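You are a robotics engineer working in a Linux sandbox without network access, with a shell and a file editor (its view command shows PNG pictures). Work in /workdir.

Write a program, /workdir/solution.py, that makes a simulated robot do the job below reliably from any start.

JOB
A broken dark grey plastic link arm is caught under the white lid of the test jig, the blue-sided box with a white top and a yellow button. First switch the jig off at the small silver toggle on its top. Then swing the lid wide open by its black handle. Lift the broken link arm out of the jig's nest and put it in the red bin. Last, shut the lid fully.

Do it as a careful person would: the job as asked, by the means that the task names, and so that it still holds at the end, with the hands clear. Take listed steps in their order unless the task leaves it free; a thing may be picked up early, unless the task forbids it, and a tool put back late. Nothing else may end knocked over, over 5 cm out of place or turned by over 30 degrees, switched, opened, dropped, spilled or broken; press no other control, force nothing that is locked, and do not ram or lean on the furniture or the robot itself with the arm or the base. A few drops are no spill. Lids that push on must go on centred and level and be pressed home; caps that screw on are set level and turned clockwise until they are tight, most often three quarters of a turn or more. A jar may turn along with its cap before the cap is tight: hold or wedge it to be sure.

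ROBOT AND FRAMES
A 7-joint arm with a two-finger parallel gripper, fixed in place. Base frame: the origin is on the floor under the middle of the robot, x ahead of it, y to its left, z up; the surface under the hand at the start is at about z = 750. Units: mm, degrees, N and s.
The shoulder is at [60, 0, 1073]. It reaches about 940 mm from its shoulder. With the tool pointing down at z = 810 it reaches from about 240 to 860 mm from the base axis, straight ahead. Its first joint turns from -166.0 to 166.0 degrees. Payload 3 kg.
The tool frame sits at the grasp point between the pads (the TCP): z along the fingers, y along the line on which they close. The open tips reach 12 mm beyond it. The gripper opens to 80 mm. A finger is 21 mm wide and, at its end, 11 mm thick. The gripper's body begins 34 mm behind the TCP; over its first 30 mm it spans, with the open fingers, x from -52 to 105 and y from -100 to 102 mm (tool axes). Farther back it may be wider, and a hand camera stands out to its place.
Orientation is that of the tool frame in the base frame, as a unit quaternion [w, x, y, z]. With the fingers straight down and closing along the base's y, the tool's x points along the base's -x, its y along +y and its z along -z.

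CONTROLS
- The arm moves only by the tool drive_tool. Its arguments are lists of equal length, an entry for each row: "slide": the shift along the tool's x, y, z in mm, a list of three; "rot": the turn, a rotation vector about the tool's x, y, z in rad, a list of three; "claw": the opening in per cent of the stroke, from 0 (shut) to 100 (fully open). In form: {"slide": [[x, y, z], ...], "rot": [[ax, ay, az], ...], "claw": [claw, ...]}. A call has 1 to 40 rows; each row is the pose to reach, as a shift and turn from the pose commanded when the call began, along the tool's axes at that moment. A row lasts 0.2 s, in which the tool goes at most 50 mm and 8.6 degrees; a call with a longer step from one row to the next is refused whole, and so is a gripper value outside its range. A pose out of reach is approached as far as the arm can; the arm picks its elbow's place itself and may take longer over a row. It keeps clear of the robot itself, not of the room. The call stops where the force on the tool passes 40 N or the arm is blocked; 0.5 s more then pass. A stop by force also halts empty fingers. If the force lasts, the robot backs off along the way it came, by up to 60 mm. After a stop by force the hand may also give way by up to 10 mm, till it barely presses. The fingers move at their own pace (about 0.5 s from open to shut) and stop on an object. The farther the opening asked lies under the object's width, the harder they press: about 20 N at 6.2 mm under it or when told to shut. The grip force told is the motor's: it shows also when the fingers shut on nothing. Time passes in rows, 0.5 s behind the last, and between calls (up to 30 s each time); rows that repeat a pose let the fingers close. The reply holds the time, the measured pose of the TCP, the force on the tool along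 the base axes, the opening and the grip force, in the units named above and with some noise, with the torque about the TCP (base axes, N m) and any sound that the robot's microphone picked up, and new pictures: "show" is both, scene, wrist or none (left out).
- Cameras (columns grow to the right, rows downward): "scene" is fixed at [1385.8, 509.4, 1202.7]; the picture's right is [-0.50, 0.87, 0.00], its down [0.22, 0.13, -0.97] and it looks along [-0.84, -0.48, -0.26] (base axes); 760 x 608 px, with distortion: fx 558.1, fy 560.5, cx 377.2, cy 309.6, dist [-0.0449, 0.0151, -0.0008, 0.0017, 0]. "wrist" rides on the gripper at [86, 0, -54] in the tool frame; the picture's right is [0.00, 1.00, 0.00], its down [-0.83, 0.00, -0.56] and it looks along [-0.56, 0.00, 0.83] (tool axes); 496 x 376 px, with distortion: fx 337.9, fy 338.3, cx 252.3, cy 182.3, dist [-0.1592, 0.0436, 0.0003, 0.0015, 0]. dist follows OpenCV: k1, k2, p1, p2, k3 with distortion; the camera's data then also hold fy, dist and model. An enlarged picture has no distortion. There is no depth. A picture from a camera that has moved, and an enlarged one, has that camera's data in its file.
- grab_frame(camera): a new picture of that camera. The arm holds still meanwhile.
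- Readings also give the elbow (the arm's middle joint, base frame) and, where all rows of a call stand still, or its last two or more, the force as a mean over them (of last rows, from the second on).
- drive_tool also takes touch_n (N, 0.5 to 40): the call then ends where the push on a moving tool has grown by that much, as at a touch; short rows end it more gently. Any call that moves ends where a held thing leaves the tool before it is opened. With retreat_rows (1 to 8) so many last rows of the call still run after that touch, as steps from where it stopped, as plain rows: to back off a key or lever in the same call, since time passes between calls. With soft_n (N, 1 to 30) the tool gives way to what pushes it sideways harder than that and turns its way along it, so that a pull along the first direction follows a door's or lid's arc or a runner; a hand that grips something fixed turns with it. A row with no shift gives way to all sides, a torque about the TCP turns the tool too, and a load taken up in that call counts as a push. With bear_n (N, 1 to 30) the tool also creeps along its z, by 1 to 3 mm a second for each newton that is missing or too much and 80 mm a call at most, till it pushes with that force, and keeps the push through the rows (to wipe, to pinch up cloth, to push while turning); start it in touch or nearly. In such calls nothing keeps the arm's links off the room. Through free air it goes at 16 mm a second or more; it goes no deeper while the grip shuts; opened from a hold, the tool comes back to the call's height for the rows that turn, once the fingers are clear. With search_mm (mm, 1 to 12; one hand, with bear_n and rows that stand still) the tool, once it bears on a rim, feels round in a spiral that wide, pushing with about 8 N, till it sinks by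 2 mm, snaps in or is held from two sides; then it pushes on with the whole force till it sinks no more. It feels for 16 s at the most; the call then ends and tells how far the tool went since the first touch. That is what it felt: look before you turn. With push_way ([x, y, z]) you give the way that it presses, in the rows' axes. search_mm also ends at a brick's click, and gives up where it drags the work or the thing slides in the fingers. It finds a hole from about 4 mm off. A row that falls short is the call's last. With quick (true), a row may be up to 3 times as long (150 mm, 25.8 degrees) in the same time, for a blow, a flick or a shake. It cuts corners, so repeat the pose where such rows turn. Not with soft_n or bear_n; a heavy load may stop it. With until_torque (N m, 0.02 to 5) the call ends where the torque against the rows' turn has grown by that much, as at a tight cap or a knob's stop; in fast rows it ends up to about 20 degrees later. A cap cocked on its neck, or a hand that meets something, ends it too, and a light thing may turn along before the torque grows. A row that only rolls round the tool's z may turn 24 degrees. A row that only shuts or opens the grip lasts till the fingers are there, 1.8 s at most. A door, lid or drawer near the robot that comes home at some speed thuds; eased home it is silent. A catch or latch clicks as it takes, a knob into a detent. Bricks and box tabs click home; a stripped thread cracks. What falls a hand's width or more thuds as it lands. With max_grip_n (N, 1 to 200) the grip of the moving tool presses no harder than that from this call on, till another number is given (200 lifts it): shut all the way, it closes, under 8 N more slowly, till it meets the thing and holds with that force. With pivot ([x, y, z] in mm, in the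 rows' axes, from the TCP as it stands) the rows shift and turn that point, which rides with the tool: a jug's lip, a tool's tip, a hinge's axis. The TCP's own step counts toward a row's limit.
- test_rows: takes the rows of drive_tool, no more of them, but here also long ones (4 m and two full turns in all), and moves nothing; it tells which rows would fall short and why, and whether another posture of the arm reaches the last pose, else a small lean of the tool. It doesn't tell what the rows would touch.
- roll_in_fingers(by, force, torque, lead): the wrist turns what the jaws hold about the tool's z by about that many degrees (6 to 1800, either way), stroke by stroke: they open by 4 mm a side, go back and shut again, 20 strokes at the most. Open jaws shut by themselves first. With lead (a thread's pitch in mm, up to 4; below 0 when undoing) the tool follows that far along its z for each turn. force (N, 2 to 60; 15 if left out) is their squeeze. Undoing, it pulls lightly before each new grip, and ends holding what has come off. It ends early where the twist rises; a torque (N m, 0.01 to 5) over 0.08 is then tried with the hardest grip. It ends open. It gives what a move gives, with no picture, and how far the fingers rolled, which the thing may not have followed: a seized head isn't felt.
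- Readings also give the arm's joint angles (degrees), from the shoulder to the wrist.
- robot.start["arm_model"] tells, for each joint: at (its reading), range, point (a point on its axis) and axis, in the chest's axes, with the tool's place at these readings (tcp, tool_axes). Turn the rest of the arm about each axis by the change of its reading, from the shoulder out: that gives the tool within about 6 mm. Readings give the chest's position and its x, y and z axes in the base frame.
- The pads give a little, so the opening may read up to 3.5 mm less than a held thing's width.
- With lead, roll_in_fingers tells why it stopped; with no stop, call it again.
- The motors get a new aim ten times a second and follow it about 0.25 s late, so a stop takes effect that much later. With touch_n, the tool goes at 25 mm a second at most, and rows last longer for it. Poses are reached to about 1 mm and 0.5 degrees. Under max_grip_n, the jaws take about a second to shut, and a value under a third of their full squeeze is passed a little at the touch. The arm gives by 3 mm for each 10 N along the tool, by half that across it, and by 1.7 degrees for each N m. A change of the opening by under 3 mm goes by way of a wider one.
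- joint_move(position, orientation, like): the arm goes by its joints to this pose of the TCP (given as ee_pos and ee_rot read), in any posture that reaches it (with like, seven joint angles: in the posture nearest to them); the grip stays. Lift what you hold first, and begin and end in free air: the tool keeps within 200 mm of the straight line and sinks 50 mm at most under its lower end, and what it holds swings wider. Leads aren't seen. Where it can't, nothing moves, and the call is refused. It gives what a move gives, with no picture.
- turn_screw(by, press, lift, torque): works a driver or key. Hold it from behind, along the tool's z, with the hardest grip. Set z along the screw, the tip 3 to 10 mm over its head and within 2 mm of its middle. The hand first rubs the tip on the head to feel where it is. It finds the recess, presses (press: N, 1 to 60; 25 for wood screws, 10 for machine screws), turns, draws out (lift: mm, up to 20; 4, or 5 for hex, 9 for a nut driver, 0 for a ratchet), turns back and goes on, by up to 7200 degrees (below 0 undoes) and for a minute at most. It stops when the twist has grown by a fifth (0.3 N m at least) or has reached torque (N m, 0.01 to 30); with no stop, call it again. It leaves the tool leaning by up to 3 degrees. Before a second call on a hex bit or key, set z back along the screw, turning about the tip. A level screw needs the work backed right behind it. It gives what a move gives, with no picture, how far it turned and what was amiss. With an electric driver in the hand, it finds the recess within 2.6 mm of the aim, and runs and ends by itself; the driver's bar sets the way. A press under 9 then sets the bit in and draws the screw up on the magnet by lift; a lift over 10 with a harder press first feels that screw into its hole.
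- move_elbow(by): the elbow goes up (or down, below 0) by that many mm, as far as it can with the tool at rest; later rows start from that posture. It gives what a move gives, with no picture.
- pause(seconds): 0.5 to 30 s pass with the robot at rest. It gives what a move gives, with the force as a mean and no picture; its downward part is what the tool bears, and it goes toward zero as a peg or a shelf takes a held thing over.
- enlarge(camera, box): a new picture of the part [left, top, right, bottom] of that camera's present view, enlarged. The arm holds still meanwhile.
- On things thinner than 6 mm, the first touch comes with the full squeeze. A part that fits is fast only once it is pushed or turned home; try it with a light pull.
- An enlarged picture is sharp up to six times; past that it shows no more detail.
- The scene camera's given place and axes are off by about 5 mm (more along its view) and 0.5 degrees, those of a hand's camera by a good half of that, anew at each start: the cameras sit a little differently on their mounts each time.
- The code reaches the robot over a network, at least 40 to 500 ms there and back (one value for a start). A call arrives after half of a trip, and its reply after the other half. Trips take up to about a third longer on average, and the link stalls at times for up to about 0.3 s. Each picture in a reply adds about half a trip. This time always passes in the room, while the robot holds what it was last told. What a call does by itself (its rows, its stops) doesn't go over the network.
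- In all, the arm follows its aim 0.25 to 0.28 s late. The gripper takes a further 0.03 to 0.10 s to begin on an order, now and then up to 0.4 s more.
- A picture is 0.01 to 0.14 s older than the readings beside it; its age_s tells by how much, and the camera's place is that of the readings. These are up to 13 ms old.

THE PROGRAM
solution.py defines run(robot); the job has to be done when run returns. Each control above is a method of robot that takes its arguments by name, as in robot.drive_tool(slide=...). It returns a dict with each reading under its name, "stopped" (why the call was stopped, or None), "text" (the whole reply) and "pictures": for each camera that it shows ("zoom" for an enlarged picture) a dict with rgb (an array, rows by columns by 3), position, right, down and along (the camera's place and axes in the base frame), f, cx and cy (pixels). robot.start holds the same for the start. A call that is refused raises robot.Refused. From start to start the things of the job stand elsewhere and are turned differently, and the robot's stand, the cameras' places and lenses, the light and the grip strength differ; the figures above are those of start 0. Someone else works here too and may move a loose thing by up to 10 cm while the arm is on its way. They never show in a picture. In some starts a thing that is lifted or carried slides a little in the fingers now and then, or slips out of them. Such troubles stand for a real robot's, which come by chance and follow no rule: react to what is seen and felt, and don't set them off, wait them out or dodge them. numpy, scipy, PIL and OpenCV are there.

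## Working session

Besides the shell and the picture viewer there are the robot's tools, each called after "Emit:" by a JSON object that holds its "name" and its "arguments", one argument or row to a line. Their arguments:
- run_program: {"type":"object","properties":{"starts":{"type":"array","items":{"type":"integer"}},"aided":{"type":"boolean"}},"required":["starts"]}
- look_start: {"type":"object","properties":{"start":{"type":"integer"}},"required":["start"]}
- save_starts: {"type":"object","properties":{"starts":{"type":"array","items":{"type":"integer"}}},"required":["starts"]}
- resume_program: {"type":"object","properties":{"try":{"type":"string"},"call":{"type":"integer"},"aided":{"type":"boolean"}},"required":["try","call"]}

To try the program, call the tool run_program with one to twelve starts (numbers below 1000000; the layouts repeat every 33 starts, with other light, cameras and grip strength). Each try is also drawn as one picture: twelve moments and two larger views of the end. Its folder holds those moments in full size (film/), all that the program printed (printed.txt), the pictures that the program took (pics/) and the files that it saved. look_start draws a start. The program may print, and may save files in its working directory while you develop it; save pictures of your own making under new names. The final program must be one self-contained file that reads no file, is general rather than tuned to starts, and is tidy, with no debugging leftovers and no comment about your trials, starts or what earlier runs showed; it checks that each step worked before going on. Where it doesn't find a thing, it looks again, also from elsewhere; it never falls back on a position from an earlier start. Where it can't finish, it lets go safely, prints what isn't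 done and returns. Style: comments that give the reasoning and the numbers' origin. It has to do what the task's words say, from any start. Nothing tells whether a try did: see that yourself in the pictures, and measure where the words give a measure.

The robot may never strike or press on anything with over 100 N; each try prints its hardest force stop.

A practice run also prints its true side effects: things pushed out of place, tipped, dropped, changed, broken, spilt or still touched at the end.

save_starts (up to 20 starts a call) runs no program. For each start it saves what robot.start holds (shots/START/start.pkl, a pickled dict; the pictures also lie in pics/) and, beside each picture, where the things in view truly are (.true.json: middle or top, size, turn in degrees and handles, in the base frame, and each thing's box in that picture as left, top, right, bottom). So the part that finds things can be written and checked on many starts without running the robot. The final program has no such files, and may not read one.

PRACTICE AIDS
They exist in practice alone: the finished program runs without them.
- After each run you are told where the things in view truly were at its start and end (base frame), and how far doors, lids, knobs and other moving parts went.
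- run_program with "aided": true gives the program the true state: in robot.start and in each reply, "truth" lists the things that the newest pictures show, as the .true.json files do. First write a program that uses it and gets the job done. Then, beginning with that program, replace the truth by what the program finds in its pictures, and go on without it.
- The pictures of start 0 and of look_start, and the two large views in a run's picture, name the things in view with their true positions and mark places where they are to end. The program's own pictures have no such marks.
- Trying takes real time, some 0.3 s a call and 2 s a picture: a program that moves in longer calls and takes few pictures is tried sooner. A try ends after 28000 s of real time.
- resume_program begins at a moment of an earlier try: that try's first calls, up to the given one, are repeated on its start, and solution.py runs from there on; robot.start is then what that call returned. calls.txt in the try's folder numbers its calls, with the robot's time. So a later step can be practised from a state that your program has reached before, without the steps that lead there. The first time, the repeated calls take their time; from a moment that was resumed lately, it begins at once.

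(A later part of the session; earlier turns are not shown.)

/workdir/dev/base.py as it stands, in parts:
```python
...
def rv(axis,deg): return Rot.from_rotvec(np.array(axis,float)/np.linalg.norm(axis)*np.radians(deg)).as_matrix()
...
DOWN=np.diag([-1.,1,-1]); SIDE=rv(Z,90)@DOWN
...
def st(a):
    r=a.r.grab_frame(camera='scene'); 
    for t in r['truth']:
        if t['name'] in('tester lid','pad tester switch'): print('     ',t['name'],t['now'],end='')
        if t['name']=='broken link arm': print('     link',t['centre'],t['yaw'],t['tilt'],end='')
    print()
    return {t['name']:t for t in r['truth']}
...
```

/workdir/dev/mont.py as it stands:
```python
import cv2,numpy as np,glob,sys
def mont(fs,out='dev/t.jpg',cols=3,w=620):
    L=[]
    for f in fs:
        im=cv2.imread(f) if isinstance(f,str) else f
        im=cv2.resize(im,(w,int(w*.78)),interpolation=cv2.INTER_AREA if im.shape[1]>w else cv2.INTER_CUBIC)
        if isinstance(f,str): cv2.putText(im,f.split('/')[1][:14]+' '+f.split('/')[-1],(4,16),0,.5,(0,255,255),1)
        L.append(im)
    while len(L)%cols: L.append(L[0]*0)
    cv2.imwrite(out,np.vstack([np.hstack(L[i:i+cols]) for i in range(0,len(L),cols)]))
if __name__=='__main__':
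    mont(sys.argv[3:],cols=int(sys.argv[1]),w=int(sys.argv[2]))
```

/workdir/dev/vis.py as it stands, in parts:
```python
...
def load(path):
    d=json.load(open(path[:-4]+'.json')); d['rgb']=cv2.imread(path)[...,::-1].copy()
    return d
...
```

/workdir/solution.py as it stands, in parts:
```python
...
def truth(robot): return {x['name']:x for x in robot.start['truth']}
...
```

```bash
cd /workdir; head -52 runs/006_start1/printed.txt | sed 's/: the force on the tool changed.*//; s/pad tester //; s/\[.mean force.*//' | cut -c1-190 ; python3 dev/mont.py 3 490 $(ls runs/006_start1/pics/*zoom.png runs/006_start1/pics/*wrist.png| tail -n +2)
```

```text
3.2 [579.7, -577.3, 953.8] e [-0.3  0.7 -1.2] [0.1 0.2 0.1] F [-0.3, 0.3, 0.9] gap 0.0 19.5 j [ -60   41   12   81   16   44 -153]  
4.7 [619.8, -578.8, 843.7] e [-0.2 -0.8 -1.3] [ 0.2 -0.   0. ] F [0.7, 0.0, -0.3] gap 0.0 19.5 j [ -57   57   12   71   15   38 -152]  
6.7 [620.4, -578.2, 814.0] e [ 0.4 -0.2  3. ] [ 0.   0.  -0.1] F [-0.3, 1.2, 3.7] gap 0.0 19.5 j [ -57   60   13   70   15   36 -153]  
8.8 [598.1, -577.8, 815.0] e [0.1 0.2 0. ] [ 0.1  0.1 -0.1] F [0.9, 0.2, 1.4] gap 0.0 19.7 j [ -59   57   13   76   15   34 -155]  
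      switch -22.0      tester lid 11.8     link [593.0, -470.0, 793.0] 0.0 0
11.8 [591.9, -577.3, 813.6] e [ 4.9  0.7 -0.4] [ 0.1  0.1 -0.1] F [0.9, -0.7, -0.4] gap 0.0 19.8 j [ -60   56   14   77   16   33 -156] stopped in row 10
      switch -22.0      tester lid 11.8     link [593.0, -470.0, 793.0] 0.0 0
12.9 [596.9, -577.5, 817.1] e [-1.  -0.2  0.5] [ 0.1  0.1 -0.1] F [-0.3, -0.6, 0.1] gap 0.0 19.7 j [ -59   56   14   76   15   34 -155]  
14.4 [597.2, -577.6, 945.1] e [-0.7 -0.3 -1.5] [ 0.1  0.1 -0.1] F [0.9, 0.6, -0.9] gap 0.0 19.5 j [ -60   44   14   78   14   44 -150]  
every row is in reach
16.4 [572.0, -434.8, 917.9] e [ 0.3 -1.3  0. ] [-0.1 -0.2  0.1] F [-0.1, 0.0, 0.5] gap 23.8 0.1 j [ -17   28  -22  111  -32   29 -100]  
19.9 [570.5, -469.0, 857.9] e [ 0.4 -0.5  0.6] [-0.2 -0.   0.4] F [-0.7, 1.3, 0.0] gap 23.8 0.0 j [ -20   38  -23  106  -29   23 -102]  
21.7 [570.0, -469.2, 857.9] e [-0.1 -0.7  0.6] [-0.1 -0.1  0. ] F [-0.1, 1.3, 0.4] gap 7.9 19.2 j [ -20   38  -23  106  -29   23 -101]  
29.7 [725.3, -468.6, 905.9] e [-0.7 -0.1  2.8] [-0.7 -0.1 -0.3] F [-0.7, -3.9, 1.7] gap 7.9 18.7 j [ -21   64  -16   48  -20   66 -113]  
      switch -22.0      tester lid 102.1     link [593.0, -470.0, 793.0] 0.0 0
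31.9 [725.5, -468.5, 905.7] e [-0.5  0.   2.6] [-0.8 -0.1 -0.6] F [-0.8, -0.1, 0.6] gap 10.5 0.0 j [ -21   64  -16   48  -20   66 -113]  
      switch -22.0      tester lid 102.1     link [593.0, -470.0, 793.0] 0.0 0
33.2 [725.7, -468.5, 905.8] e [-0.3  0.   2.7] [-0.8 -0.1 -0.6] F [0.7, -0.3, 0.1] gap 14.8 0.1 j [ -21   64  -16   48  -20   66 -113]  
      switch -22.0      tester lid 101.6     link [593.0, -470.0, 793.0] 0.0 0
34.6 [725.6, -468.5, 905.8] e [-0.4  0.   2.7] [-0.8 -0.1 -0.6] F [-0.5, -0.1, 0.2] gap 17.3 0.1 j [ -21   64  -16   48  -20   66 -113]  
      switch -22.0      tester lid 100.8     link [593.0, -470.0, 793.0] 0.0 0
35.9 [725.7, -468.5, 905.8] e [-0.3  0.   2.7] [-0.8 -0.1 -0.6] F [0.1, -0.2, 0.3] gap 20.4 0.0 j [ -21   64  -16   48  -20   66 -113]  
      switch -22.0      tester lid 100.1     link [593.0, -470.0, 793.0] 0.0 0
37.4 [725.6, -468.5, 905.8] e [-0.4  0.   2.7] [-0.8 -0.1 -0.6] F [-1.2, -0.5, -0.1] gap 12.7 0.5 j [ -21   64  -16   48  -20   66 -113]  
39.7 [739.4, -432.3, 963.3] e [-0.3  1.2  1.2] [-0.1 -0.2 -0.1] F [-0.8, 0.2, 0.3] gap 12.7 0.1 j [ -18   59  -15   49  -20   71 -113]  
      switch -22.0      tester lid 101.7     link [593.0, -470.0, 793.0] 0.0 0
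41.4 [638.5, -434.0, 1013.4] e [-1.2 -0.5  1.3] [-0.1 -0.3 -0. ] F [0.6, 0.0, -0.5] gap 12.7 0.0 j [ -16   33  -18   86  -26   59 -111]  
44.9 [557.3, -471.4, 921.7] e [-0.7 -1.4 -0.3] [ 0.   0.1 -0.1] F [0.0, -0.3, 0.0] gap 39.8 0.0 j [-33  30 -14 103  27  40 -64]  
46.1 [570.8, -471.1, 825.9] e [-0.7 -1.1 -0.2] [-0.1  0.2  0.1] F [-0.7, -0.8, -0.4] gap 39.8 0.1 j [-34  41 -10 100  32  32 -68]  
47.8 [577.8, -470.6, 803.3] e [-0.2 -0.6  1.3] [-0.1  0.1  0.1] F [-0.3, -0.3, -0.1] gap 39.8 0.1 j [-34  44 -10  98  33  31 -68]  
49.6 [578.1, -470.4, 802.7] e [ 0.1 -0.4  0.7] [-0.1  0.1  0.1] F [-0.3, -0.2, 0.3] gap 18.4 24.9 j [-34  44 -10  98  33  31 -68]  
52.0 [561.3, -470.6, 882.8] e [-1.7 -0.6  0.8] [-0.1 -0.2  0.2] F [1.1, 0.1, 0.6] gap 18.4 24.8 j [-33  34 -12 103  29  36 -66]  
      switch -22.0      tester lid 101.7     link [576.0, -471.0, 873.0] 0.0 0
55.0 [399.6, -250.4, 949.4] e [-0.4 -0.4 -0.6] [-0.2 -0.3  0. ] F [0.6, 0.1, 0.2] gap 18.4 25.7 j [-19 -11 -18 151  -5  40 -32]  
58.2 [447.6, 179.7, 950.8] e [-2.4 -0.3  0.8] [-0.2  0.1 -0. ] F [-0.3, 0.3, 0.1] gap 18.4 25.3 j [ 11 -10  15 149   3  40  -3]  
61.5 [828.6, 366.5, 948.8] e [-1.4 -0.5 -1.2] [-0.2 -0.2  0.1] F [-0.7, -0.5, 0.2] gap 18.4 24.8 j [ 20  58  10  54 -11  49   5]  
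64.8 [827.7, 367.0, 890.3] e [-2.3  0.   0.3] [-0.2 -0.2  0.1] F [-0.6, -0.1, 0.0] gap 18.4 25.2 j [ 20  62  10  55 -12  44   5]  
      switch -22.0      tester lid 101.7     link [842.0, 374.0, 882.0] 25.0 5
66.9 [827.7, 367.0, 890.2] e [-2.3  0.   0.2] [-0.2 -0.2  0.1] F [0.9, 0.1, -0.1] gap 40.2 0.0 j [ 20  62  10  55 -12  44   5]  
      switch -22.0      tester lid 101.7     link [845.0, 375.0, 762.0] 25.0 0
68.5 [787.8, 346.4, 969.7] e [-2.2 -0.6 -0.3] [-0.2 -0.2  0.1] F [0.3, -0.3, -0.5] gap 40.2 0.0 j [ 18  44  11  76 -11  41   6]  
71.7 [447.3, 151.5, 1048.6] e [-2.7  1.5 -1.4] [ 0.1 -0.3  0. ] F [-0.2, 0.1, 0.1] gap 40.2 0.1 j [ 12 -22   9 145   4  56  18]  
75.2 [499.8, -349.5, 1051.6] e [-0.2  0.5  1.6] [-0.1 -0.4  0.2] F [-1.3, -0.1, -0.1] gap 40.2 0.0 j [ -5   4 -34 117   3  59 -86]  
77.4 [739.3, -433.9, 964.2] e [ 2.1 -0.4  0.8] [ 0.2  0.2 -0.1] F [0.3, -0.3, 1.4] gap 14.1 0.0 j [ -14   61  -26   48  -11   71 -117]  
81.0 [725.5, -464.3, 912.1] e [1.7 4.2 7.8] [ 0.1  0.  -0.3] F [0.1, -0.4, 0.4] gap 14.1 0.1 j [ -17   64  -25   49  -11   66 -116] stopped in row 14
      switch -22.0      tester lid 100.6     link [845.0, 375.0, 762.0] 25.0 0
83.3 [725.7, -463.9, 912.4] e [0.2 0.4 0.3] [-0.4 -0.3  0. ] F [0.0, -1.0, -0.2] gap 7.8 12.1 j [ -16   64  -25   50  -11   65 -116]  
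89.3 [609.0, -465.2, 903.3] e [44.5  3.3 58.2] [ 0.1  4.9 -0.2] F [-1.7, 3.3, 1.4] gap 7.8 12.8 j [ -12   40  -29   98  -17   35 -111] stopped in row 24
      switch -22.0      tester lid 40.8     link [845.0, 375.0, 762.0] 25.0 0
Traceback (most recent call last):
```

View /workdir/dev/t.jpg

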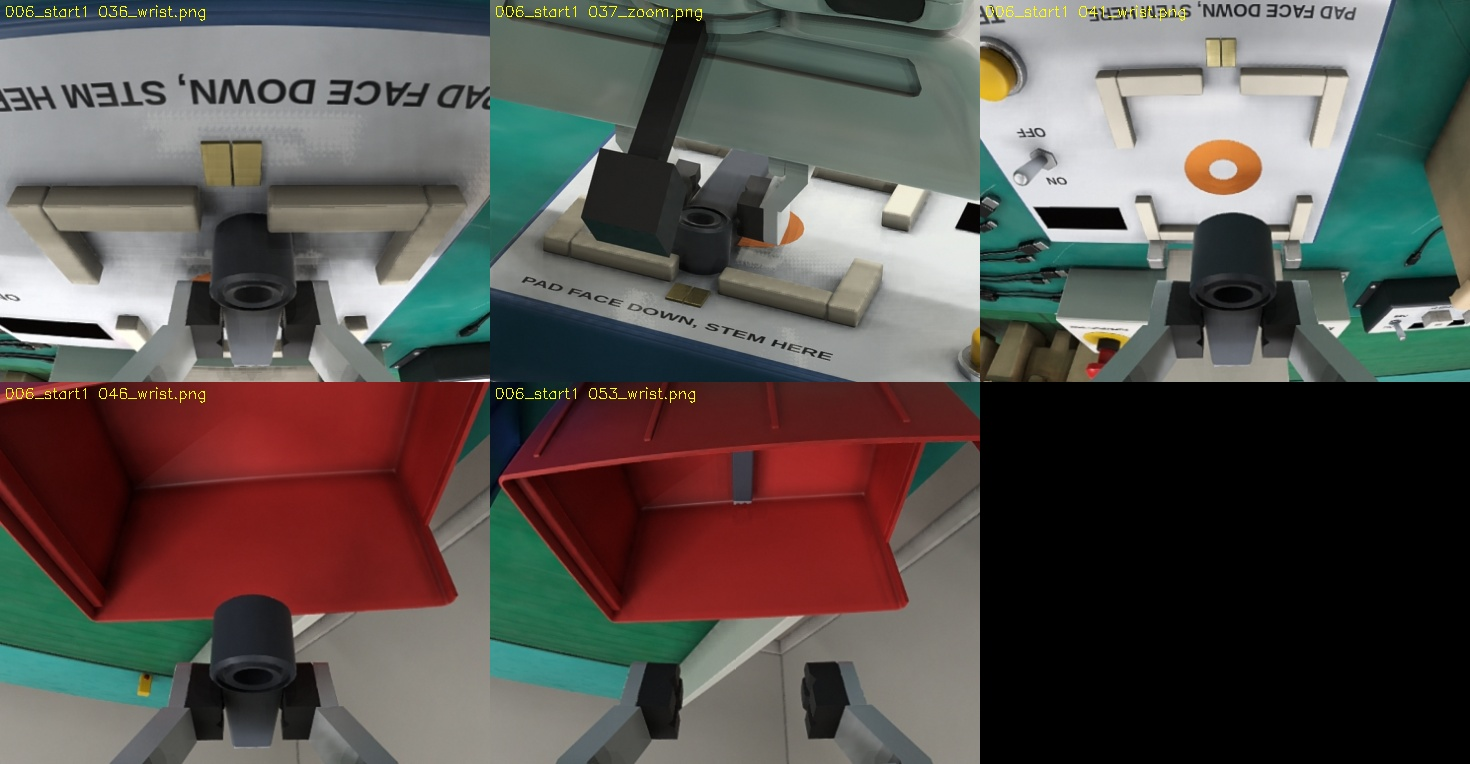

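```bash
cd /workdir; cat > dev/geo.py <<'E'
import numpy as np, json, itertools
from base import rv,X,Y,Z,DOWN,SIDE
S=np.array([60,0,1073.])
def wrist_dist(p,R):
    v=S-(p-207*R[:,2]); al=v@R[:,2]; return np.hypot(al,np.sqrt(v@v-al*al)-88)
def box(x,y,z,step=6):
    g=[np.linspace(a,b,max(2,int((b-a)/step)+2)) for a,b in (x,y,z)]
    return np.array(list(itertools.product(*g)))
def hand(g):
    P={}
    f=[]
    for z in np.linspace(12,-34,16):
        t=min(26,11+.43*(12-z))
        for s in(-1,1):
            for x in np.linspace(-10.5,10.5,8):
                for y in (g/2,g/2+t): f.append((x,s*y,z))
    P['finger']=np.array(f)
    P['body']=np.vstack([box((-w,w),(-102,102),(z,z)) for z,w in zip(np.linspace(-34,-100,10),np.linspace(24,32,10))])
    P['block']=box((-53,-30),(-15,15),(-86,-50),4)
    P['cam']=np.vstack([box((74,108),(-14,14),(-86,-52)),box((30,74),(-6,6),(-100,-78))])
    return P
def dbox(P,c,h): q=np.abs(P-c)-h; return np.linalg.norm(np.maximum(q,0),axis=1)+np.minimum(q.max(1),0)
def dseg(P,a,b):
    a,b=np.array(a,float),np.array(b,float);t=np.clip((P-a)@(b-a)/((b-a)@(b-a)),0,1);return np.linalg.norm(P-a-t[:,None]*(b-a),axis=1)
def obst(P,th):
    L=(P-[0,0,15])@rv(Y,th)
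    return dict(lid=dbox(L,[-60,0,0],[60,39,5]),bar=dseg(L,[-108.7,-30,31.4],[-108.7,30,31.4])-4,
      legs=np.minimum(*[dseg(L,[-108.7,s,0],[-108.7,s,31.4]) for s in(-30,30)])-4,
      button=dbox(P,[-140,-103,0],[11,11,13]),plate=dbox(P,[-82,-35,-20],[90,103,20]),tray=dbox(P,[-105,245,16],[78,120,52]),
      toggle=dseg(P,[-82,-103,0],[-92,-103,25])-3,ctrl=dbox(P,[185,0,0],[60,180,45]))
def report(p,R,g,th,lim=20,skip=()):
    out=[]
    for n,P in hand(g).items():
        for m,d in obst(P@R.T+p,th).items():
            if d.min()<lim and (n,m) not in skip: out.append(f'{n}-{m} {d.min():.0f}')
    return ', '.join(out)
if __name__=='__main__':
    Os=[np.array(o,float) for o in((670,-375,785),(670,-475,785),(670,-525,785),(720,-475,785))]
    for yaw,psi,a in ((90,-25,0),(90,-15,0),(90,-15,6),(80,-15,6),(80,-12,10),(70,-12,10),(70,-8,14),(75,-15,10)):
        R=rv(X,-a)@rv(Y,psi)@rv(Z,yaw)@DOWN
        print('toggle',yaw,psi,a,[round(wrist_dist(o+[-44,-103,28],R)) for o in Os],[report(np.array([x,-103,28.]),R,0,11.8,25,[('finger','toggle'),('finger','plate')]) for x in(-44,-80)])
    for th,rel,a,yg in [(103,80,25,4),(103,85,30,4),(103,90,25,4),(103,90,30,4),(103,90,35,4),(103,90,35,8),(100,90,35,8),(97,90,35,8),(97,90,40,6),(100,93,35,8),(100,95,25,10)]:
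        R=rv(Y,th-rel)@rv(X,-a)@SIDE; p=np.array([0,0,15])+rv(Y,th)@[-108.7,yg,31.4]-5*R[:,2]
        print('lid',th,rel,a,yg,[round(wrist_dist(o+p,R)) for o in Os],report(p,R,8,th,15))
    for a in (15,25,35):
        R=rv(X,-a)@SIDE; p=np.array([0,0,15])+rv(Y,0)@[-108.7,6,31.4]-5*R[:,2]; print('shut',a,report(p,R,24,0,45))
    for b,x in ((15,-92),(25,-105),(30,-108),(35,-112)):
        R=rv(Y,-b)@DOWN; h=2+12*np.cos(np.radians(b))+10.5*np.sin(np.radians(b)); print('link',b,x,h,report(np.array([x,5,h]),R,40,97,30))
E
cd dev; python3 geo.py
```

```text
toggle 90 -25 0 [600, 672, 711, 705] ['body-button 3, body-plate 16, body-toggle 14, block-bar 23, block-legs 23', 'body-button 18, body-plate 21, block-bar 17, block-legs 17']
toggle 90 -15 0 [619, 690, 728, 724] ['body-button 21, body-toggle 22', 'block-bar 17, block-legs 17']
toggle 90 -15 6 [608, 677, 714, 711] ['body-button 20, body-toggle 22', 'block-lid 24, block-bar 11, block-legs 11']
toggle 80 -15 6 [608, 677, 714, 711] ['body-button 20, body-toggle 22', 'block-bar 10, block-legs 10']
toggle 80 -12 10 [606, 674, 711, 710] ['body-lid 23, body-bar 25, body-legs 25, body-toggle 24', 'block-lid 25, block-bar 7, block-legs 7']
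toggle 70 -12 10 [606, 674, 711, 710] ['body-lid 10, body-bar 15, body-legs 15, body-button 25, body-toggle 24', 'body-lid 22, block-bar 12, block-legs 12']
toggle 70 -8 14 [608, 674, 710, 710] ['body-lid 7, body-bar 10, body-legs 10', 'body-lid 20, body-bar 22, body-legs 22, block-bar 13, block-legs 13']
toggle 75 -15 10 [601, 669, 706, 704] ['body-lid 17, body-bar 21, body-legs 21, body-button 19, body-toggle 22', 'block-bar 7, block-legs 7']
lid 103 80 25 4 [706, 745, 769, 790] finger-lid 4, finger-bar 0, finger-legs 9
lid 103 85 30 4 [681, 721, 745, 766] finger-lid 2, finger-bar 0, finger-legs 8, body-lid 14
lid 103 90 25 4 [674, 717, 741, 761] finger-lid 1, finger-bar 0, finger-legs 9, body-lid 14
lid 103 90 30 4 [666, 707, 732, 752] finger-lid 1, finger-bar 0, finger-legs 8, body-lid 12
lid 103 90 35 4 [659, 699, 722, 743] finger-lid -0, finger-bar 0, finger-legs 7, body-lid 10
lid 103 90 35 8 [658, 697, 720, 742] finger-lid -0, finger-bar 0, finger-legs 4, body-lid 12
lid 100 90 35 8 [644, 684, 709, 729] finger-lid -0, finger-bar 0, finger-legs 4, body-lid 12
lid 97 90 35 8 [631, 672, 697, 717] finger-lid -0, finger-bar 0, finger-legs 4, body-lid 12
lid 97 90 40 6 [626, 666, 690, 711] finger-lid -0, finger-bar 0, finger-legs 4, body-lid 9
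lid 100 93 35 8 [636, 677, 701, 722] finger-lid -1, finger-bar 0, finger-legs 3, body-lid 11
lid 100 95 25 10 [643, 687, 712, 731] finger-lid -0, finger-bar 0, finger-legs 3, body-lid 14
shut 15 finger-lid 17, finger-bar 8, finger-legs 13, finger-plate 37, body-bar 29, body-legs 29
shut 25 finger-lid 16, finger-bar 8, finger-legs 12, finger-plate 36, body-bar 25, body-legs 25, block-bar 42, block-legs 42
shut 35 finger-lid 15, finger-bar 8, finger-legs 11, finger-plate 35, body-bar 21, body-legs 21, block-bar 39, block-legs 39, block-tray 32
link 15 -92 16.30870988904529 finger-plate 2, body-tray 18, body-toggle 23
link 25 -105 17.313185192717143 finger-plate 2, body-button 25, body-tray 18
link 30 -108 17.642304845413264 finger-plate 2, body-button 22, body-tray 18
link 35 -112 17.852377113153885 finger-plate 2, body-button 19, body-tray 18
```

```bash
cd /workdir/dev; cat > binplan.py <<'E'
from geo import *
from scipy.spatial.transform import Rotation as Rot
bins=[]
for i in range(33):
    for t in json.load(open(f'../shots/{i}/pics/000_scene.true.json'))['things']:
        if t['name']=='reject bin': bins.append((i,np.array(t['centre']),t['yaw']))
H=np.vstack([box((-11,11),(-42,42),(-34,12),14),box((-25,25),(-102,102),(-34,-34),12),box((-32,32),(-102,102),(-100,-100),30),box((-53,-30),(-15,15),(-86,-50),30),box((74,108),(-14,14),(-86,-52),16),box((30,74),(0,0),(-78,-78),12)])
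def plan(c,yaw,link,m=10):
    Rb=rv(Z,yaw); az=np.degrees(np.arctan2(c[1],c[0]-60)); best=None
    xy=np.array([(x,y,0) for x in range(-60,61,10) for y in range(-100,101,10)],float)
    for ty in range(-100,200,15):
        for lean in (10,20,30,40):
          for dl in (-30,0,30):
            R=rv(rv(Z,az+dl)@Y,-lean)@rv(Z,az+ty)@DOWN
            h=H@(Rb.T@R).T; l=link@(Rb.T@R).T
            ok=(np.abs(xy[:,None,:2]+l[None,:,:2])<[71-m-5,104-m-5]).all((1,2)); q=xy[ok]
            if not len(q): continue
            ins=(np.abs(q[:,None,:2]+h[None,:,:2])<[71-m,104-m]).all(2)
            z=np.maximum((np.where(ins,760,875+m)-h[:,2]).max(1),757-l[:,2].min())
            P=q@Rb.T+[c[0],c[1],0]; P[:,2]=z
            v=S-(P+[0,0,0]-207*R[:,2]); al=v@R[:,2]; d=np.hypot(al,np.sqrt((v*v).sum(1)-al*al)-88)
            sc=np.where(d<705,z+l[:,2].mean()-762,1e9); k=sc.argmin()
            if best is None or sc[k]<best[0]: best=(round(sc[k]),round(z[k]+l[:,2].min()-754),ty,lean,dl,q[k,:2].tolist(),round(z[k]))
    return best
for b,x in ((15,-92),(30,-108)):
    R=rv(Y,-b)@DOWN; link=(box((-125,-29),(-9.5,9.5),(0,16),200)-[x,0,17])@R
    print(b,x)
    for i,c,yaw in bins[:14]+[bins[28]]: print('  ',i,yaw,plan(c,yaw,link))
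E
python3 binplan.py
```

```text
15 -92
   0 172.0 (58, 32, 155, 30, 30, [-10.0, -50.0], 835)
   1 -150.0 (69, 38, 155, 30, 0, [-20.0, -10.0], 848)
   2 -106.0 (87, 60, 185, 20, 0, [10.0, -40.0], 865)
   3 -2.0 (56, 34, 155, 20, 30, [10.0, 20.0], 833)
   4 89.0 (72, 45, -100, 30, 30, [10.0, -20.0], 849)
   5 70.0 (81, 61, 185, 10, 0, [0.0, 30.0], 857)
   6 175.0 (56, 34, 155, 20, 30, [-10.0, -20.0], 833)
   7 172.0 (54, 28, 155, 30, 30, [-10.0, -50.0], 830)
   8 162.0 (53, 31, 155, 20, 30, [-10.0, -20.0], 829)
   9 -149.0 (72, 41, 170, 30, -30, [-10.0, 20.0], 851)
   10 -179.0 (56, 34, 155, 20, 30, [-10.0, -20.0], 833)
   11 -3.0 (58, 32, 155, 30, 30, [10.0, 50.0], 835)
   12 -84.0 (87, 60, 185, 20, 0, [10.0, -30.0], 865)
   13 14.0 (66, 36, 140, 30, 0, [20.0, 10.0], 843)
   28 -4.0 (81, 49, 170, 30, -30, [20.0, -50.0], 860)
30 -108
   0 172.0 (38, 4, 155, 40, 30, [-20.0, -50.0], 826)
   1 -150.0 (55, 18, 155, 30, 0, [-20.0, -10.0], 848)
   2 -106.0 (73, 39, 185, 20, 0, [10.0, -40.0], 865)
   3 -2.0 (44, 13, 155, 20, 30, [10.0, 20.0], 833)
   4 89.0 (60, 25, -100, 30, 30, [10.0, -20.0], 849)
   5 70.0 (67, 41, -100, 30, 0, [20.0, -20.0], 851)
   6 175.0 (44, 13, 155, 20, 30, [-10.0, -20.0], 833)
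   7 172.0 (42, 8, 155, 30, 30, [-10.0, -50.0], 830)
   8 162.0 (41, 10, 155, 20, 30, [-10.0, -20.0], 829)
   9 -149.0 (51, 12, 185, 40, -30, [-30.0, 40.0], 843)
   10 -179.0 (44, 13, 125, 20, 0, [-20.0, -10.0], 833)
   11 -3.0 (45, 9, 140, 30, 0, [30.0, 20.0], 836)
   12 -84.0 (73, 39, 185, 20, 0, [-10.0, -40.0], 865)
   13 14.0 (49, 13, 170, 30, 30, [20.0, 40.0], 840)
   28 -4.0 (67, 29, 170, 30, -30, [20.0, -50.0], 860)
```

```bash
cd /workdir; cat > dev/motion.py <<'E'
import itertools

import cv2
import numpy as np
from scipy import ndimage, optimize
from scipy.spatial.transform import Rotation

X, Y, Z = np.eye(3)
DOWN = np.diag([-1.0, 1.0, -1.0])
SHOULDER = np.array([60.0, 0.0, 1073.0])
EYE, GAZE = np.array([86.0, 0.0, -54.0]), np.array([-0.562, 0.0, 0.827])
BENCH_Z = 750.0
TRAVEL_Z = 1030.0

class Unfinished(Exception):
    pass

def turn(axis, degrees):
    return Rotation.from_rotvec(np.radians(degrees) * np.asarray(axis, float)).as_matrix()

def heading(vector):
    return np.degrees(np.arctan2(vector[1], vector[0]))

def bearing(point):
    return heading(point - SHOULDER)

def attitude(yaw, lean=0.0, toward=0.0):
    return turn(turn(Z, toward) @ Y, -lean) @ turn(Z, yaw) @ DOWN

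def box_points(xs, ys, zs, spacing=1000.0):
    axes = [np.linspace(a, b, int((b - a) / spacing) + 2) for a, b in (xs, ys, zs)]
    return np.unique(list(itertools.product(*axes)), axis=0)

def wrist_distance(pos, rot):
    to_shoulder = SHOULDER - (pos - 207.0 * rot[:, 2])
    along = to_shoulder @ rot[:, 2]
    return np.hypot(along, np.sqrt((to_shoulder ** 2).sum(-1) - along ** 2) - 88.0)

def yaw_and_tilt(pos, rot):
    axis = np.cross(-Z, rot[:, 2])
    tilt = axis / max(np.linalg.norm(axis), 1e-9) * np.arccos(np.clip(-rot[2, 2], -1, 1))
    yaw = heading(-(Rotation.from_rotvec(-tilt).as_matrix() @ rot)[:, 0])
    return (yaw - bearing(pos) + 135.0) % 360.0 - 135.0 + bearing(pos), tilt

class Arm:
    def __init__(self, robot):
        self.robot, self.reply, self.claw = robot, robot.start, 100.0
        self.pos, self.rot = self.measured()

    def measured(self):
        w, x, y, z = self.reply["ee_rot"]
        return np.array(self.reply["ee_pos"], float), Rotation.from_quat([x, y, z, w]).as_matrix()

    @property
    def gap(self):
        return self.reply["finger_gap"]

    def rows(self, poses):
        return dict(slide=[(self.rot.T @ (p - self.pos)).tolist() for p, _ in poses],
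                    rot=[Rotation.from_matrix(self.rot.T @ r).as_rotvec().tolist() for _, r in poses],
                    claw=[self.claw] * len(poses))

    def follow(self, poses, opening=None, **guards):
        if opening is not None:
            self.claw = opening / 0.8
        for first in range(0, len(poses), 40):
            part = poses[first:first + 40]
            self.reply = self.robot.drive_tool(**self.rows(part), **guards)
            stop = self.reply["stopped"]
            pos, rot = self.measured()
            if stop:
                way = [(self.pos, self.rot)] + part
                fine = [between(a, b, share) for a, b in zip(way, way[1:]) for share in np.linspace(0, 1, 25)]
                self.pos, self.rot = min(fine, key=lambda p: np.linalg.norm(p[0] - pos) + 100 * np.linalg.norm(p[1] - rot))
            else:
                self.pos, self.rot = part[-1]
            if np.linalg.norm(pos - self.pos) > 4.0:
                self.pos = pos
            if np.degrees(Rotation.from_matrix(rot.T @ self.rot).magnitude()) > 1.5:
                self.rot = rot
            if stop:
                return stop
        return None

    def line(self, pos, rot=None, speed=150.0):
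        pos, rot = np.asarray(pos, float), self.rot if rot is None else rot
        (yaw0, tilt0), (yaw1, tilt1) = yaw_and_tilt(self.pos, self.rot), yaw_and_tilt(pos, rot)
        swing = abs(yaw1 - yaw0) + np.degrees(np.linalg.norm(tilt1 - tilt0))
        count = int(max(np.linalg.norm(pos - self.pos) / (0.2 * speed), swing / 5.0)) + 1
        t = np.arange(1, count + 1) / count
        return [(self.pos + s * (pos - self.pos),
                 Rotation.from_rotvec(tilt0 + s * (tilt1 - tilt0)).as_matrix() @ attitude(yaw0 + s * (yaw1 - yaw0)))
                for s in t * t * (3 - 2 * t)]

    def move(self, pos, rot=None, speed=150.0, **more):
        return self.follow(self.line(pos, rot, speed), **more)

    def fingers(self, opening, **more):
        return self.follow([(self.pos, self.rot)] * 2, opening, **more)

    def reaches(self, poses):
        return "would fall short" not in self.robot.test_rows(**self.rows(poses))["text"]

def between(a, b, share):
    twist = Rotation.from_matrix(a[1].T @ b[1]).as_rotvec()
    return a[0] + share * (b[0] - a[0]), a[1] @ Rotation.from_rotvec(share * twist).as_matrix()

def view_pose(target, rot, distance):
    return target - rot @ (EYE + distance * GAZE), rot

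HAND = np.vstack([box_points((-11, 11), (-42, 42), (-34, 12), 14), box_points((-25, 25), (-102, 102), (-34, -34), 12),
                  box_points((-32, 32), (-102, 102), (-100, -100), 30), box_points((-53, -30), (-15, 15), (-86, -50), 30),
                  box_points((74, 108), (-14, 14), (-86, -52), 16), box_points((30, 74), (0, 0), (-78, -78), 12)])

def release_poses(centre, yaw, link, margin=10.0):
    frame, outward = turn(Z, yaw), bearing(centre)
    spots = box_points((-60, 60), (-100, 100), (0, 0), 10.5)
    found = []
    for spin, lean, aside in itertools.product(range(110, 186, 15), (10, 20, 30, 40), (-30, 0, 30)):
        rot = attitude(outward + spin, lean, outward + aside)
        hand, held = HAND @ (frame.T @ rot).T, link @ (frame.T @ rot).T
        places = spots[(np.abs(spots[:, None, :2] + held[:, :2]) < [71 - margin - 5, 104 - margin - 5]).all((1, 2))]
        inside = (np.abs(places[:, None, :2] + hand[:, :2]) < [71 - margin, 104 - margin]).all(2)
        height = np.maximum((np.where(inside, 10, 125 + margin) - hand[:, 2]).max(1, initial=0), 7 - held[:, 2].min())
        pos = centre + places @ frame.T + np.outer(height, Z)
        fall = np.where(wrist_distance(pos, rot) < 705, height + held[:, 2].mean(), np.inf)
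        if np.isfinite(fall).any():
            found.append((fall.min(), pos[fall.argmin()], rot))
    return [f[1:] for f in sorted(found, key=lambda f: f[0])]
E
cat > dev/log.py <<'E'
import pickle
KEYS=('clock','ee_','wrist_','finger_gap','grip_force','joint','elbow','chest','mean force','stopped in')
class Logged:
    """development wrapper: logs calls, pictures and (when aided) the truth"""
    def __init__(s,r): s.r=r; s.start=r.start; s.Refused=r.Refused; s.pics=[]; s.out=open('calls_log.txt','w'); s.tag=''; s.truth={}
    def __getattr__(s,name):
        def call(**kw):
            L=getattr(s.r,name)(**kw)
            if 'ee_pos' in L and name not in('grab_frame','enlarge','test_rows'):
                extra={k:v for k,v in kw.items() if k not in('slide','rot','claw')}
                print(L['clock'],s.tag,len(kw.get('slide',[])),extra or '',L['ee_pos'],'F',L['wrist_force'],'gap',L['finger_gap'],L['grip_force'],'j',[round(j) for j in L['joint angles']],(L['stopped'] or '')[:110],[l for l in L['text'].split('\n') if not l.startswith(KEYS)] or '',file=s.out,flush=True)
            if name=='test_rows': print('  test',L['text'][:160],file=s.out,flush=True)
            for c,p in L.get('pictures',{}).items():
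                s.pics.append(dict(tag=s.tag,cam=c,pic=p,truth=L.get('truth'),ee_pos=L.get('ee_pos'),ee_rot=L.get('ee_rot'),gap=L.get('finger_gap')))
                print('  picture',len(s.pics)-1,s.tag,c,[(t['name'][-6:],t.get('now',t['centre']),t.get('yaw',''),t.get('tilt','')) for t in L.get('truth') or [] if t['name'] in('tester lid','pad tester switch','broken link arm','reject bin')],file=s.out,flush=True)
            for t in L.get('truth') or []: s.truth[t['name']]=t
            return L
        return call
    def save(s): pickle.dump(dict(start=s.start,pics=s.pics),open('log.pkl','wb'))
E
cat > dev/e5.py <<'E'
def run(robot):
    r=Logged(robot)
    try: job(r)
    finally: r.save()
def job(r):
    a=Arm(r); r.truth.update({t['name']:t for t in r.start['truth']})
    def shot(tag,box=None):
        r.tag=tag
        return r.enlarge(camera='wrist',box=box) if box else r.grab_frame(camera='wrist')
    for az in (35,0,-40):
        a.move(turn(Z,az)@[450,0,1150],attitude(az)); shot('survey%d'%az)
    H=np.array(r.truth['tester lid']['pivot']); O=H-[0,0,15]; C=O+[-82,-35,0]
    SIDE=attitude(90)
    a.move(*view_pose(C,attitude(0,5,180),290)); shot('jig0')
    a.move(*view_pose(C,attitude(45,10,-135+90),290)); shot('jig1')
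    TV=view_pose(C,turn(X,-20)@SIDE,290)
    a.move(*TV); shot('jig2')
    R=turn(X,-7)@turn(Y,-17)@SIDE
    a.move(O+[-44,-105,75],R,opening=0)
    a.move(O+[-44,-105,27],speed=30,touch_n=5)
    a.follow([(O+[x,-105,z],R) for x,z in ((-48,27),(-52,27),(-56,27),(-59,28),(-62,29),(-65,29.5),(-68,30),(-71,30))],touch_n=15)
    a.follow([(O+[x,-105,29.5],R) for x in range(-72,-84,-1)],touch_n=6)
    a.follow(a.line(a.pos+[8,0,4])); a.move(a.pos+[0,0,80])
    a.move(*TV,opening=80); shot('off')
    def pose(th,end,lean):
        R=turn(Y,(end-88)*th/end)@turn(X,-(20+(lean-20)*th/end))@SIDE
        return H+turn(Y,th)@[-108.7,5,31.4]-5*R[:,2],R
    for end,lean in ((103,25),(103,30),(103,35),(101,37),(99,39),(97,40),(95,40),(92,40)):
        if wrist_distance(*pose(end,end,lean))<716: break
    print('end',end,lean,wrist_distance(*pose(end,end,lean)))
    p,R=pose(11.8,end,lean)
    a.move(p-50*R[:,2],R,opening=26); a.move(p,R,speed=25,touch_n=6); a.fingers(0,max_grip_n=10)
    arc=[pose(t,end,lean) for t in np.linspace(11.8,end,38)[1:]]
    a.reaches(arc); r.tag='swing'
    a.follow(arc,touch_n=20); a.fingers(11.5)
    a.move(a.pos-50*a.rot[:,2],speed=40)
    LV=view_pose(O+[0,0,60],turn(X,-25)@SIDE,240)
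    a.move(LV[0]+[-40,20,0],LV[1],opening=80); shot('open')
    NV=view_pose(O+[-77,0,8],attitude(0,5,180),260)
    a.move(*NV); shot('nest'); shot('nestz',[150,80,350,280])
    L=np.array(r.truth['broken link arm']['centre'])
    R=attitude(0,30,0); g=np.array([L[0]-31,L[1],O[2]+17.5])
    link=(box_points((-48,48),(-9.5,9.5),(-8,8))+L-g)@R
    r.tag='pick'
    a.move(g+[-25,0,70],R,opening=44); a.move(g-20*R[:,2]); a.move(g,speed=20,touch_n=5); a.fingers(0,max_grip_n=200); shot('held')
    def carry(p,R=None,speed=120):
        s=a.move(p,R,speed)
        if s or a.gap<10:
            print('LOST',s,a.reply['ee_pos'],a.gap); r.grab_frame(camera='scene'); q=a.pos.copy()
            a.move([q[0],q[1],max(q[2],950)],opening=80)
            t=np.array([q[0],q[1],750]); b=bearing(q)
            a.move(*view_pose(t,attitude(b,10,b+180),330)); shot('lost'); print(r.truth['broken link arm']); return False
        return True
    r.tag='carry'
    if not carry(g+[-10,0,50],speed=40): return
    if not carry(O+[-300,0,90],attitude(0,15,0)): return
    if not carry([400,150,875],attitude(20,10,20)): return
    shot('mid')
    B=np.array(r.truth['reject bin']['centre']);B[2]=750; b=bearing(B)
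    if not carry(*view_pose(B+[0,0,60],attitude(b,10,b),390)): return
    shot('bin0')
    for k in range(3):
        B=np.array(r.truth['reject bin']['centre']);B[2]=750; yaw=r.truth['reject bin']['yaw']
        p,R=release_poses(B,yaw,link)[0]
        up=np.array([p[0],p[1],985.]); print('release',p.round(),wrist_distance(p,R),wrist_distance(up,R))
        if not carry(up-turn(Z,b)@[50,0,0],R): return
        shot('bin1')
        if np.linalg.norm(np.array(r.truth['reject bin']['centre'][:2])-B[:2])<4: break
        print('bin moved',B,r.truth['reject bin'])
    if not carry(np.array([p[0],p[1],890-(link@R.T)[:,2].min()])): return
    r.tag='lower'
    print(a.move(p,speed=25,touch_n=4),a.gap); r.grab_frame(camera='scene'); a.fingers(40)
    a.move([p[0],p[1],930],speed=60); a.move(up-turn(Z,b)@[50,0,0],opening=80); shot('inbin')
    r.tag='back'
    a.move([480,0,TRAVEL_Z+30],attitude(90)); a.move(LV[0]+[-40,20,0],LV[1]); shot('open2')
    now=r.truth['tester lid']['now']
    p,R=pose(now,end,lean)
    a.move(p-45*R[:,2],R,opening=17); a.move(p,R,speed=20,touch_n=12); a.fingers(0,max_grip_n=10)
    r.tag='shut'
    a.follow([pose(t,end,lean) for t in np.linspace(now,4,40)[1:]],touch_n=20)
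    a.follow([pose(t,end,lean) for t in np.linspace(4,-3,15)[1:]],touch_n=6)
    a.fingers(26); a.move(a.pos-60*a.rot[:,2],speed=60); a.move(*TV,opening=80); shot('shut')
E
cat dev/motion.py dev/log.py dev/e5.py > solution.py
```

```text
(no output)
```

Emit:
{"name": "run_program", "arguments": {
  "starts": [0,2],
  "aided": true
}}

```text
start 0: the program ran to its end; ended at 85 s after 46 calls; force stops 0; side effects: none; picture: runs/007_start0/film.png
truly, at the start (base frame, mm): pad tester switch middle [593.0, -628.0, 799.0], turned to 22.0 degrees (shut -22.0, open 22.0); tester lid middle [610.0, -525.0, 814.0], turned to 11.8 degrees (shut 0.0, open 105.0); broken link arm middle [593.0, -520.0, 793.0], turned 0.0 degrees; reject bin middle [821.0, 334.0, 812.0], turned 172.0 degrees
truly, at the end (base frame, mm): pad tester switch middle [582.0, -628.0, 799.0], turned to -22.0 degrees (shut -22.0, open 22.0); tester lid middle [682.0, -525.0, 860.0], turned to 99.8 degrees (shut 0.0, open 105.0); broken link arm middle [461.0, 177.0, 759.0], turned 92.0 degrees; reject bin middle [821.0, 334.0, 812.0], turned 172.0 degrees; lot card block middle [545.0, 148.0, 756.0], turned 0.0 degrees; ink pad middle [615.0, 270.0, 758.0], turned -90.0 degrees; rubber stamp middle [650.0, 130.0, 789.0], turned -90.0 degrees; check scale middle [585.0, -25.0, 759.0], turned -90.0 degrees; check scale tare button middle [499.0, -80.0, 769.0], slid to -0.0 (shut 0.0, open 2.0); link bin middle [818.0, 70.0, 812.0], turned -90.0 degrees; link arm middle [828.0, 105.0, 762.0], turned 0.0 degrees; link arm middle [828.0, 70.0, 762.0], turned 2.0 degrees; link arm middle [828.0, 35.0, 762.0], turned 4.0 degrees; link arm middle [745.0, -100.0, 758.0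], turned -78.0 degrees
truly, parts that move: pad tester switch turns from -22 (shut) to 22 (open) degrees: 22 at the start, -22 to 22 on the way, -22 at the end; tester lid turns from 0 (shut) to 105 (open) degrees: 11.8 at the start, 11.7 to 100.2 on the way, 99.8 at the end; check scale tare button slides from 0 (shut) to 2 (open) mm: -0 at the start, -0 to -0 on the way, -0 at the end; test button slides from 0 (shut) to 4 (open) mm: -0 at the start, -0 to -0 on the way, -0 at the end; speed dial turns from -120 (shut) to 120 (open) degrees: 0 at the start, 0 to 0 on the way, 0 at the end; direction switch turns from -22 (shut) to 22 (open) degrees: 22 at the start, 22 to 22 on the way, 22 at the end; stop button slides from 0 (shut) to 4 (open) mm: -0 at the start, -0 to -0 on the way, -0 at the end; emergency stop knob slides from 0 (shut) to 8 (open) mm: 0 at the start, 0 to 0 on the way, 0 at the end
end 101 37 715.2592882078186
LOST stopped in row 10: the held thing left the tool; the commanded pose is now the measured one [551.4, 215.7, 976.5] 0.3
{'name': 'broken link arm', 'centre': [461.0, 177.0, 759.0], 'size': [96.0, 19.0, 16.0], 'yaw': 92.0, 'tilt': 90, 'foot_top_z': [750.0, 769.0]}

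start 2: the program ran to its end; ended at 136 s after 64 calls; force stops 0; side effects: none; picture: runs/007_start2/film.png
truly, at the start (base frame, mm): pad tester switch middle [644.0, -578.0, 799.0], turned to 22.0 degrees (shut -22.0, open 22.0); tester lid middle [660.0, -475.0, 814.0], turned to 11.8 degrees (shut 0.0, open 105.0); broken link arm middle [643.0, -470.0, 793.0], turned 0.0 degrees; reject bin middle [895.0, 321.0, 812.0], turned -106.0 degrees; empty pulp tray middle [615.0, -230.0, 801.0], turned -88.0 degrees; check scale tare button middle [549.0, -30.0, 769.0], slid to -0.0 (shut 0.0, open 2.0)
truly, at the end (base frame, mm): pad tester switch middle [632.0, -578.0, 799.0], turned to -22.0 degrees (shut -22.0, open 22.0); tester lid middle [658.0, -475.0, 801.0], turned to -0.0 degrees (shut 0.0, open 105.0); broken link arm middle [885.0, 279.0, 762.0], turned 161.0 degrees; reject bin middle [895.0, 321.0, 812.0], turned -106.0 degrees; test button middle [580.0, -578.0, 794.0], slid to -0.0 (shut 0.0, open 4.0); speed dial middle [878.0, -485.0, 825.0], turned to 0.0 degrees (shut -120.0, open 120.0); wide cable end middle [657.0, -684.0, 754.0], turned 141.0 degrees; direction switch middle [884.0, -542.0, 824.0], turned to 22.0 degrees (shut -22.0, open 22.0); stop button middle [875.0, -428.0, 819.0], slid to -0.0 (shut 0.0, open 4.0); wide cable end middle [725.0, -687.0, 754.0], turned 125.0 degrees; small cable end middle [694.0, -700.0, 753.0], turned 131.0 degrees; emergency stop knob middle [895.0, -608.0, 840.0], slid to 0.0 (shut 0.0, open 8.0); start button middle [875.0, -382.0, 819.0], slid to -0.0 (shut 0.0, open 4.0); wide cable end middle [790.0, -671.0, 754.0], turned 111.0 degrees; small cable end middle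 [757.0, -705.0, 753.0], turned 115.0 degrees; loose lead end middle [704.0, -736.0, 754.0]
truly, parts that move: pad tester switch turns from -22 (shut) to 22 (open) degrees: 22 at the start, -22 to 22 on the way, -22 at the end; tester lid turns from 0 (shut) to 105 (open) degrees: 11.8 at the start, -0 to 96.7 on the way, -0 at the end; check scale tare button slides from 0 (shut) to 2 (open) mm: -0 at the start, -0 to -0 on the way, -0 at the end; test button slides from 0 (shut) to 4 (open) mm: -0 at the start, -0 to -0 on the way, -0 at the end; speed dial turns from -120 (shut) to 120 (open) degrees: 0 at the start, 0 to 0 on the way, 0 at the end; direction switch turns from -22 (shut) to 22 (open) degrees: 22 at the start, 22 to 22 on the way, 22 at the end; stop button slides from 0 (shut) to 4 (open) mm: -0 at the start, -0 to -0 on the way, -0 at the end; emergency stop knob slides from 0 (shut) to 8 (open) mm: 0 at the start, 0 to 0 on the way, 0 at the end
end 97 40 715.9236897057515
release [854. 322. 865.] 704.664764830801 707.4321934356632
None 18.0
```

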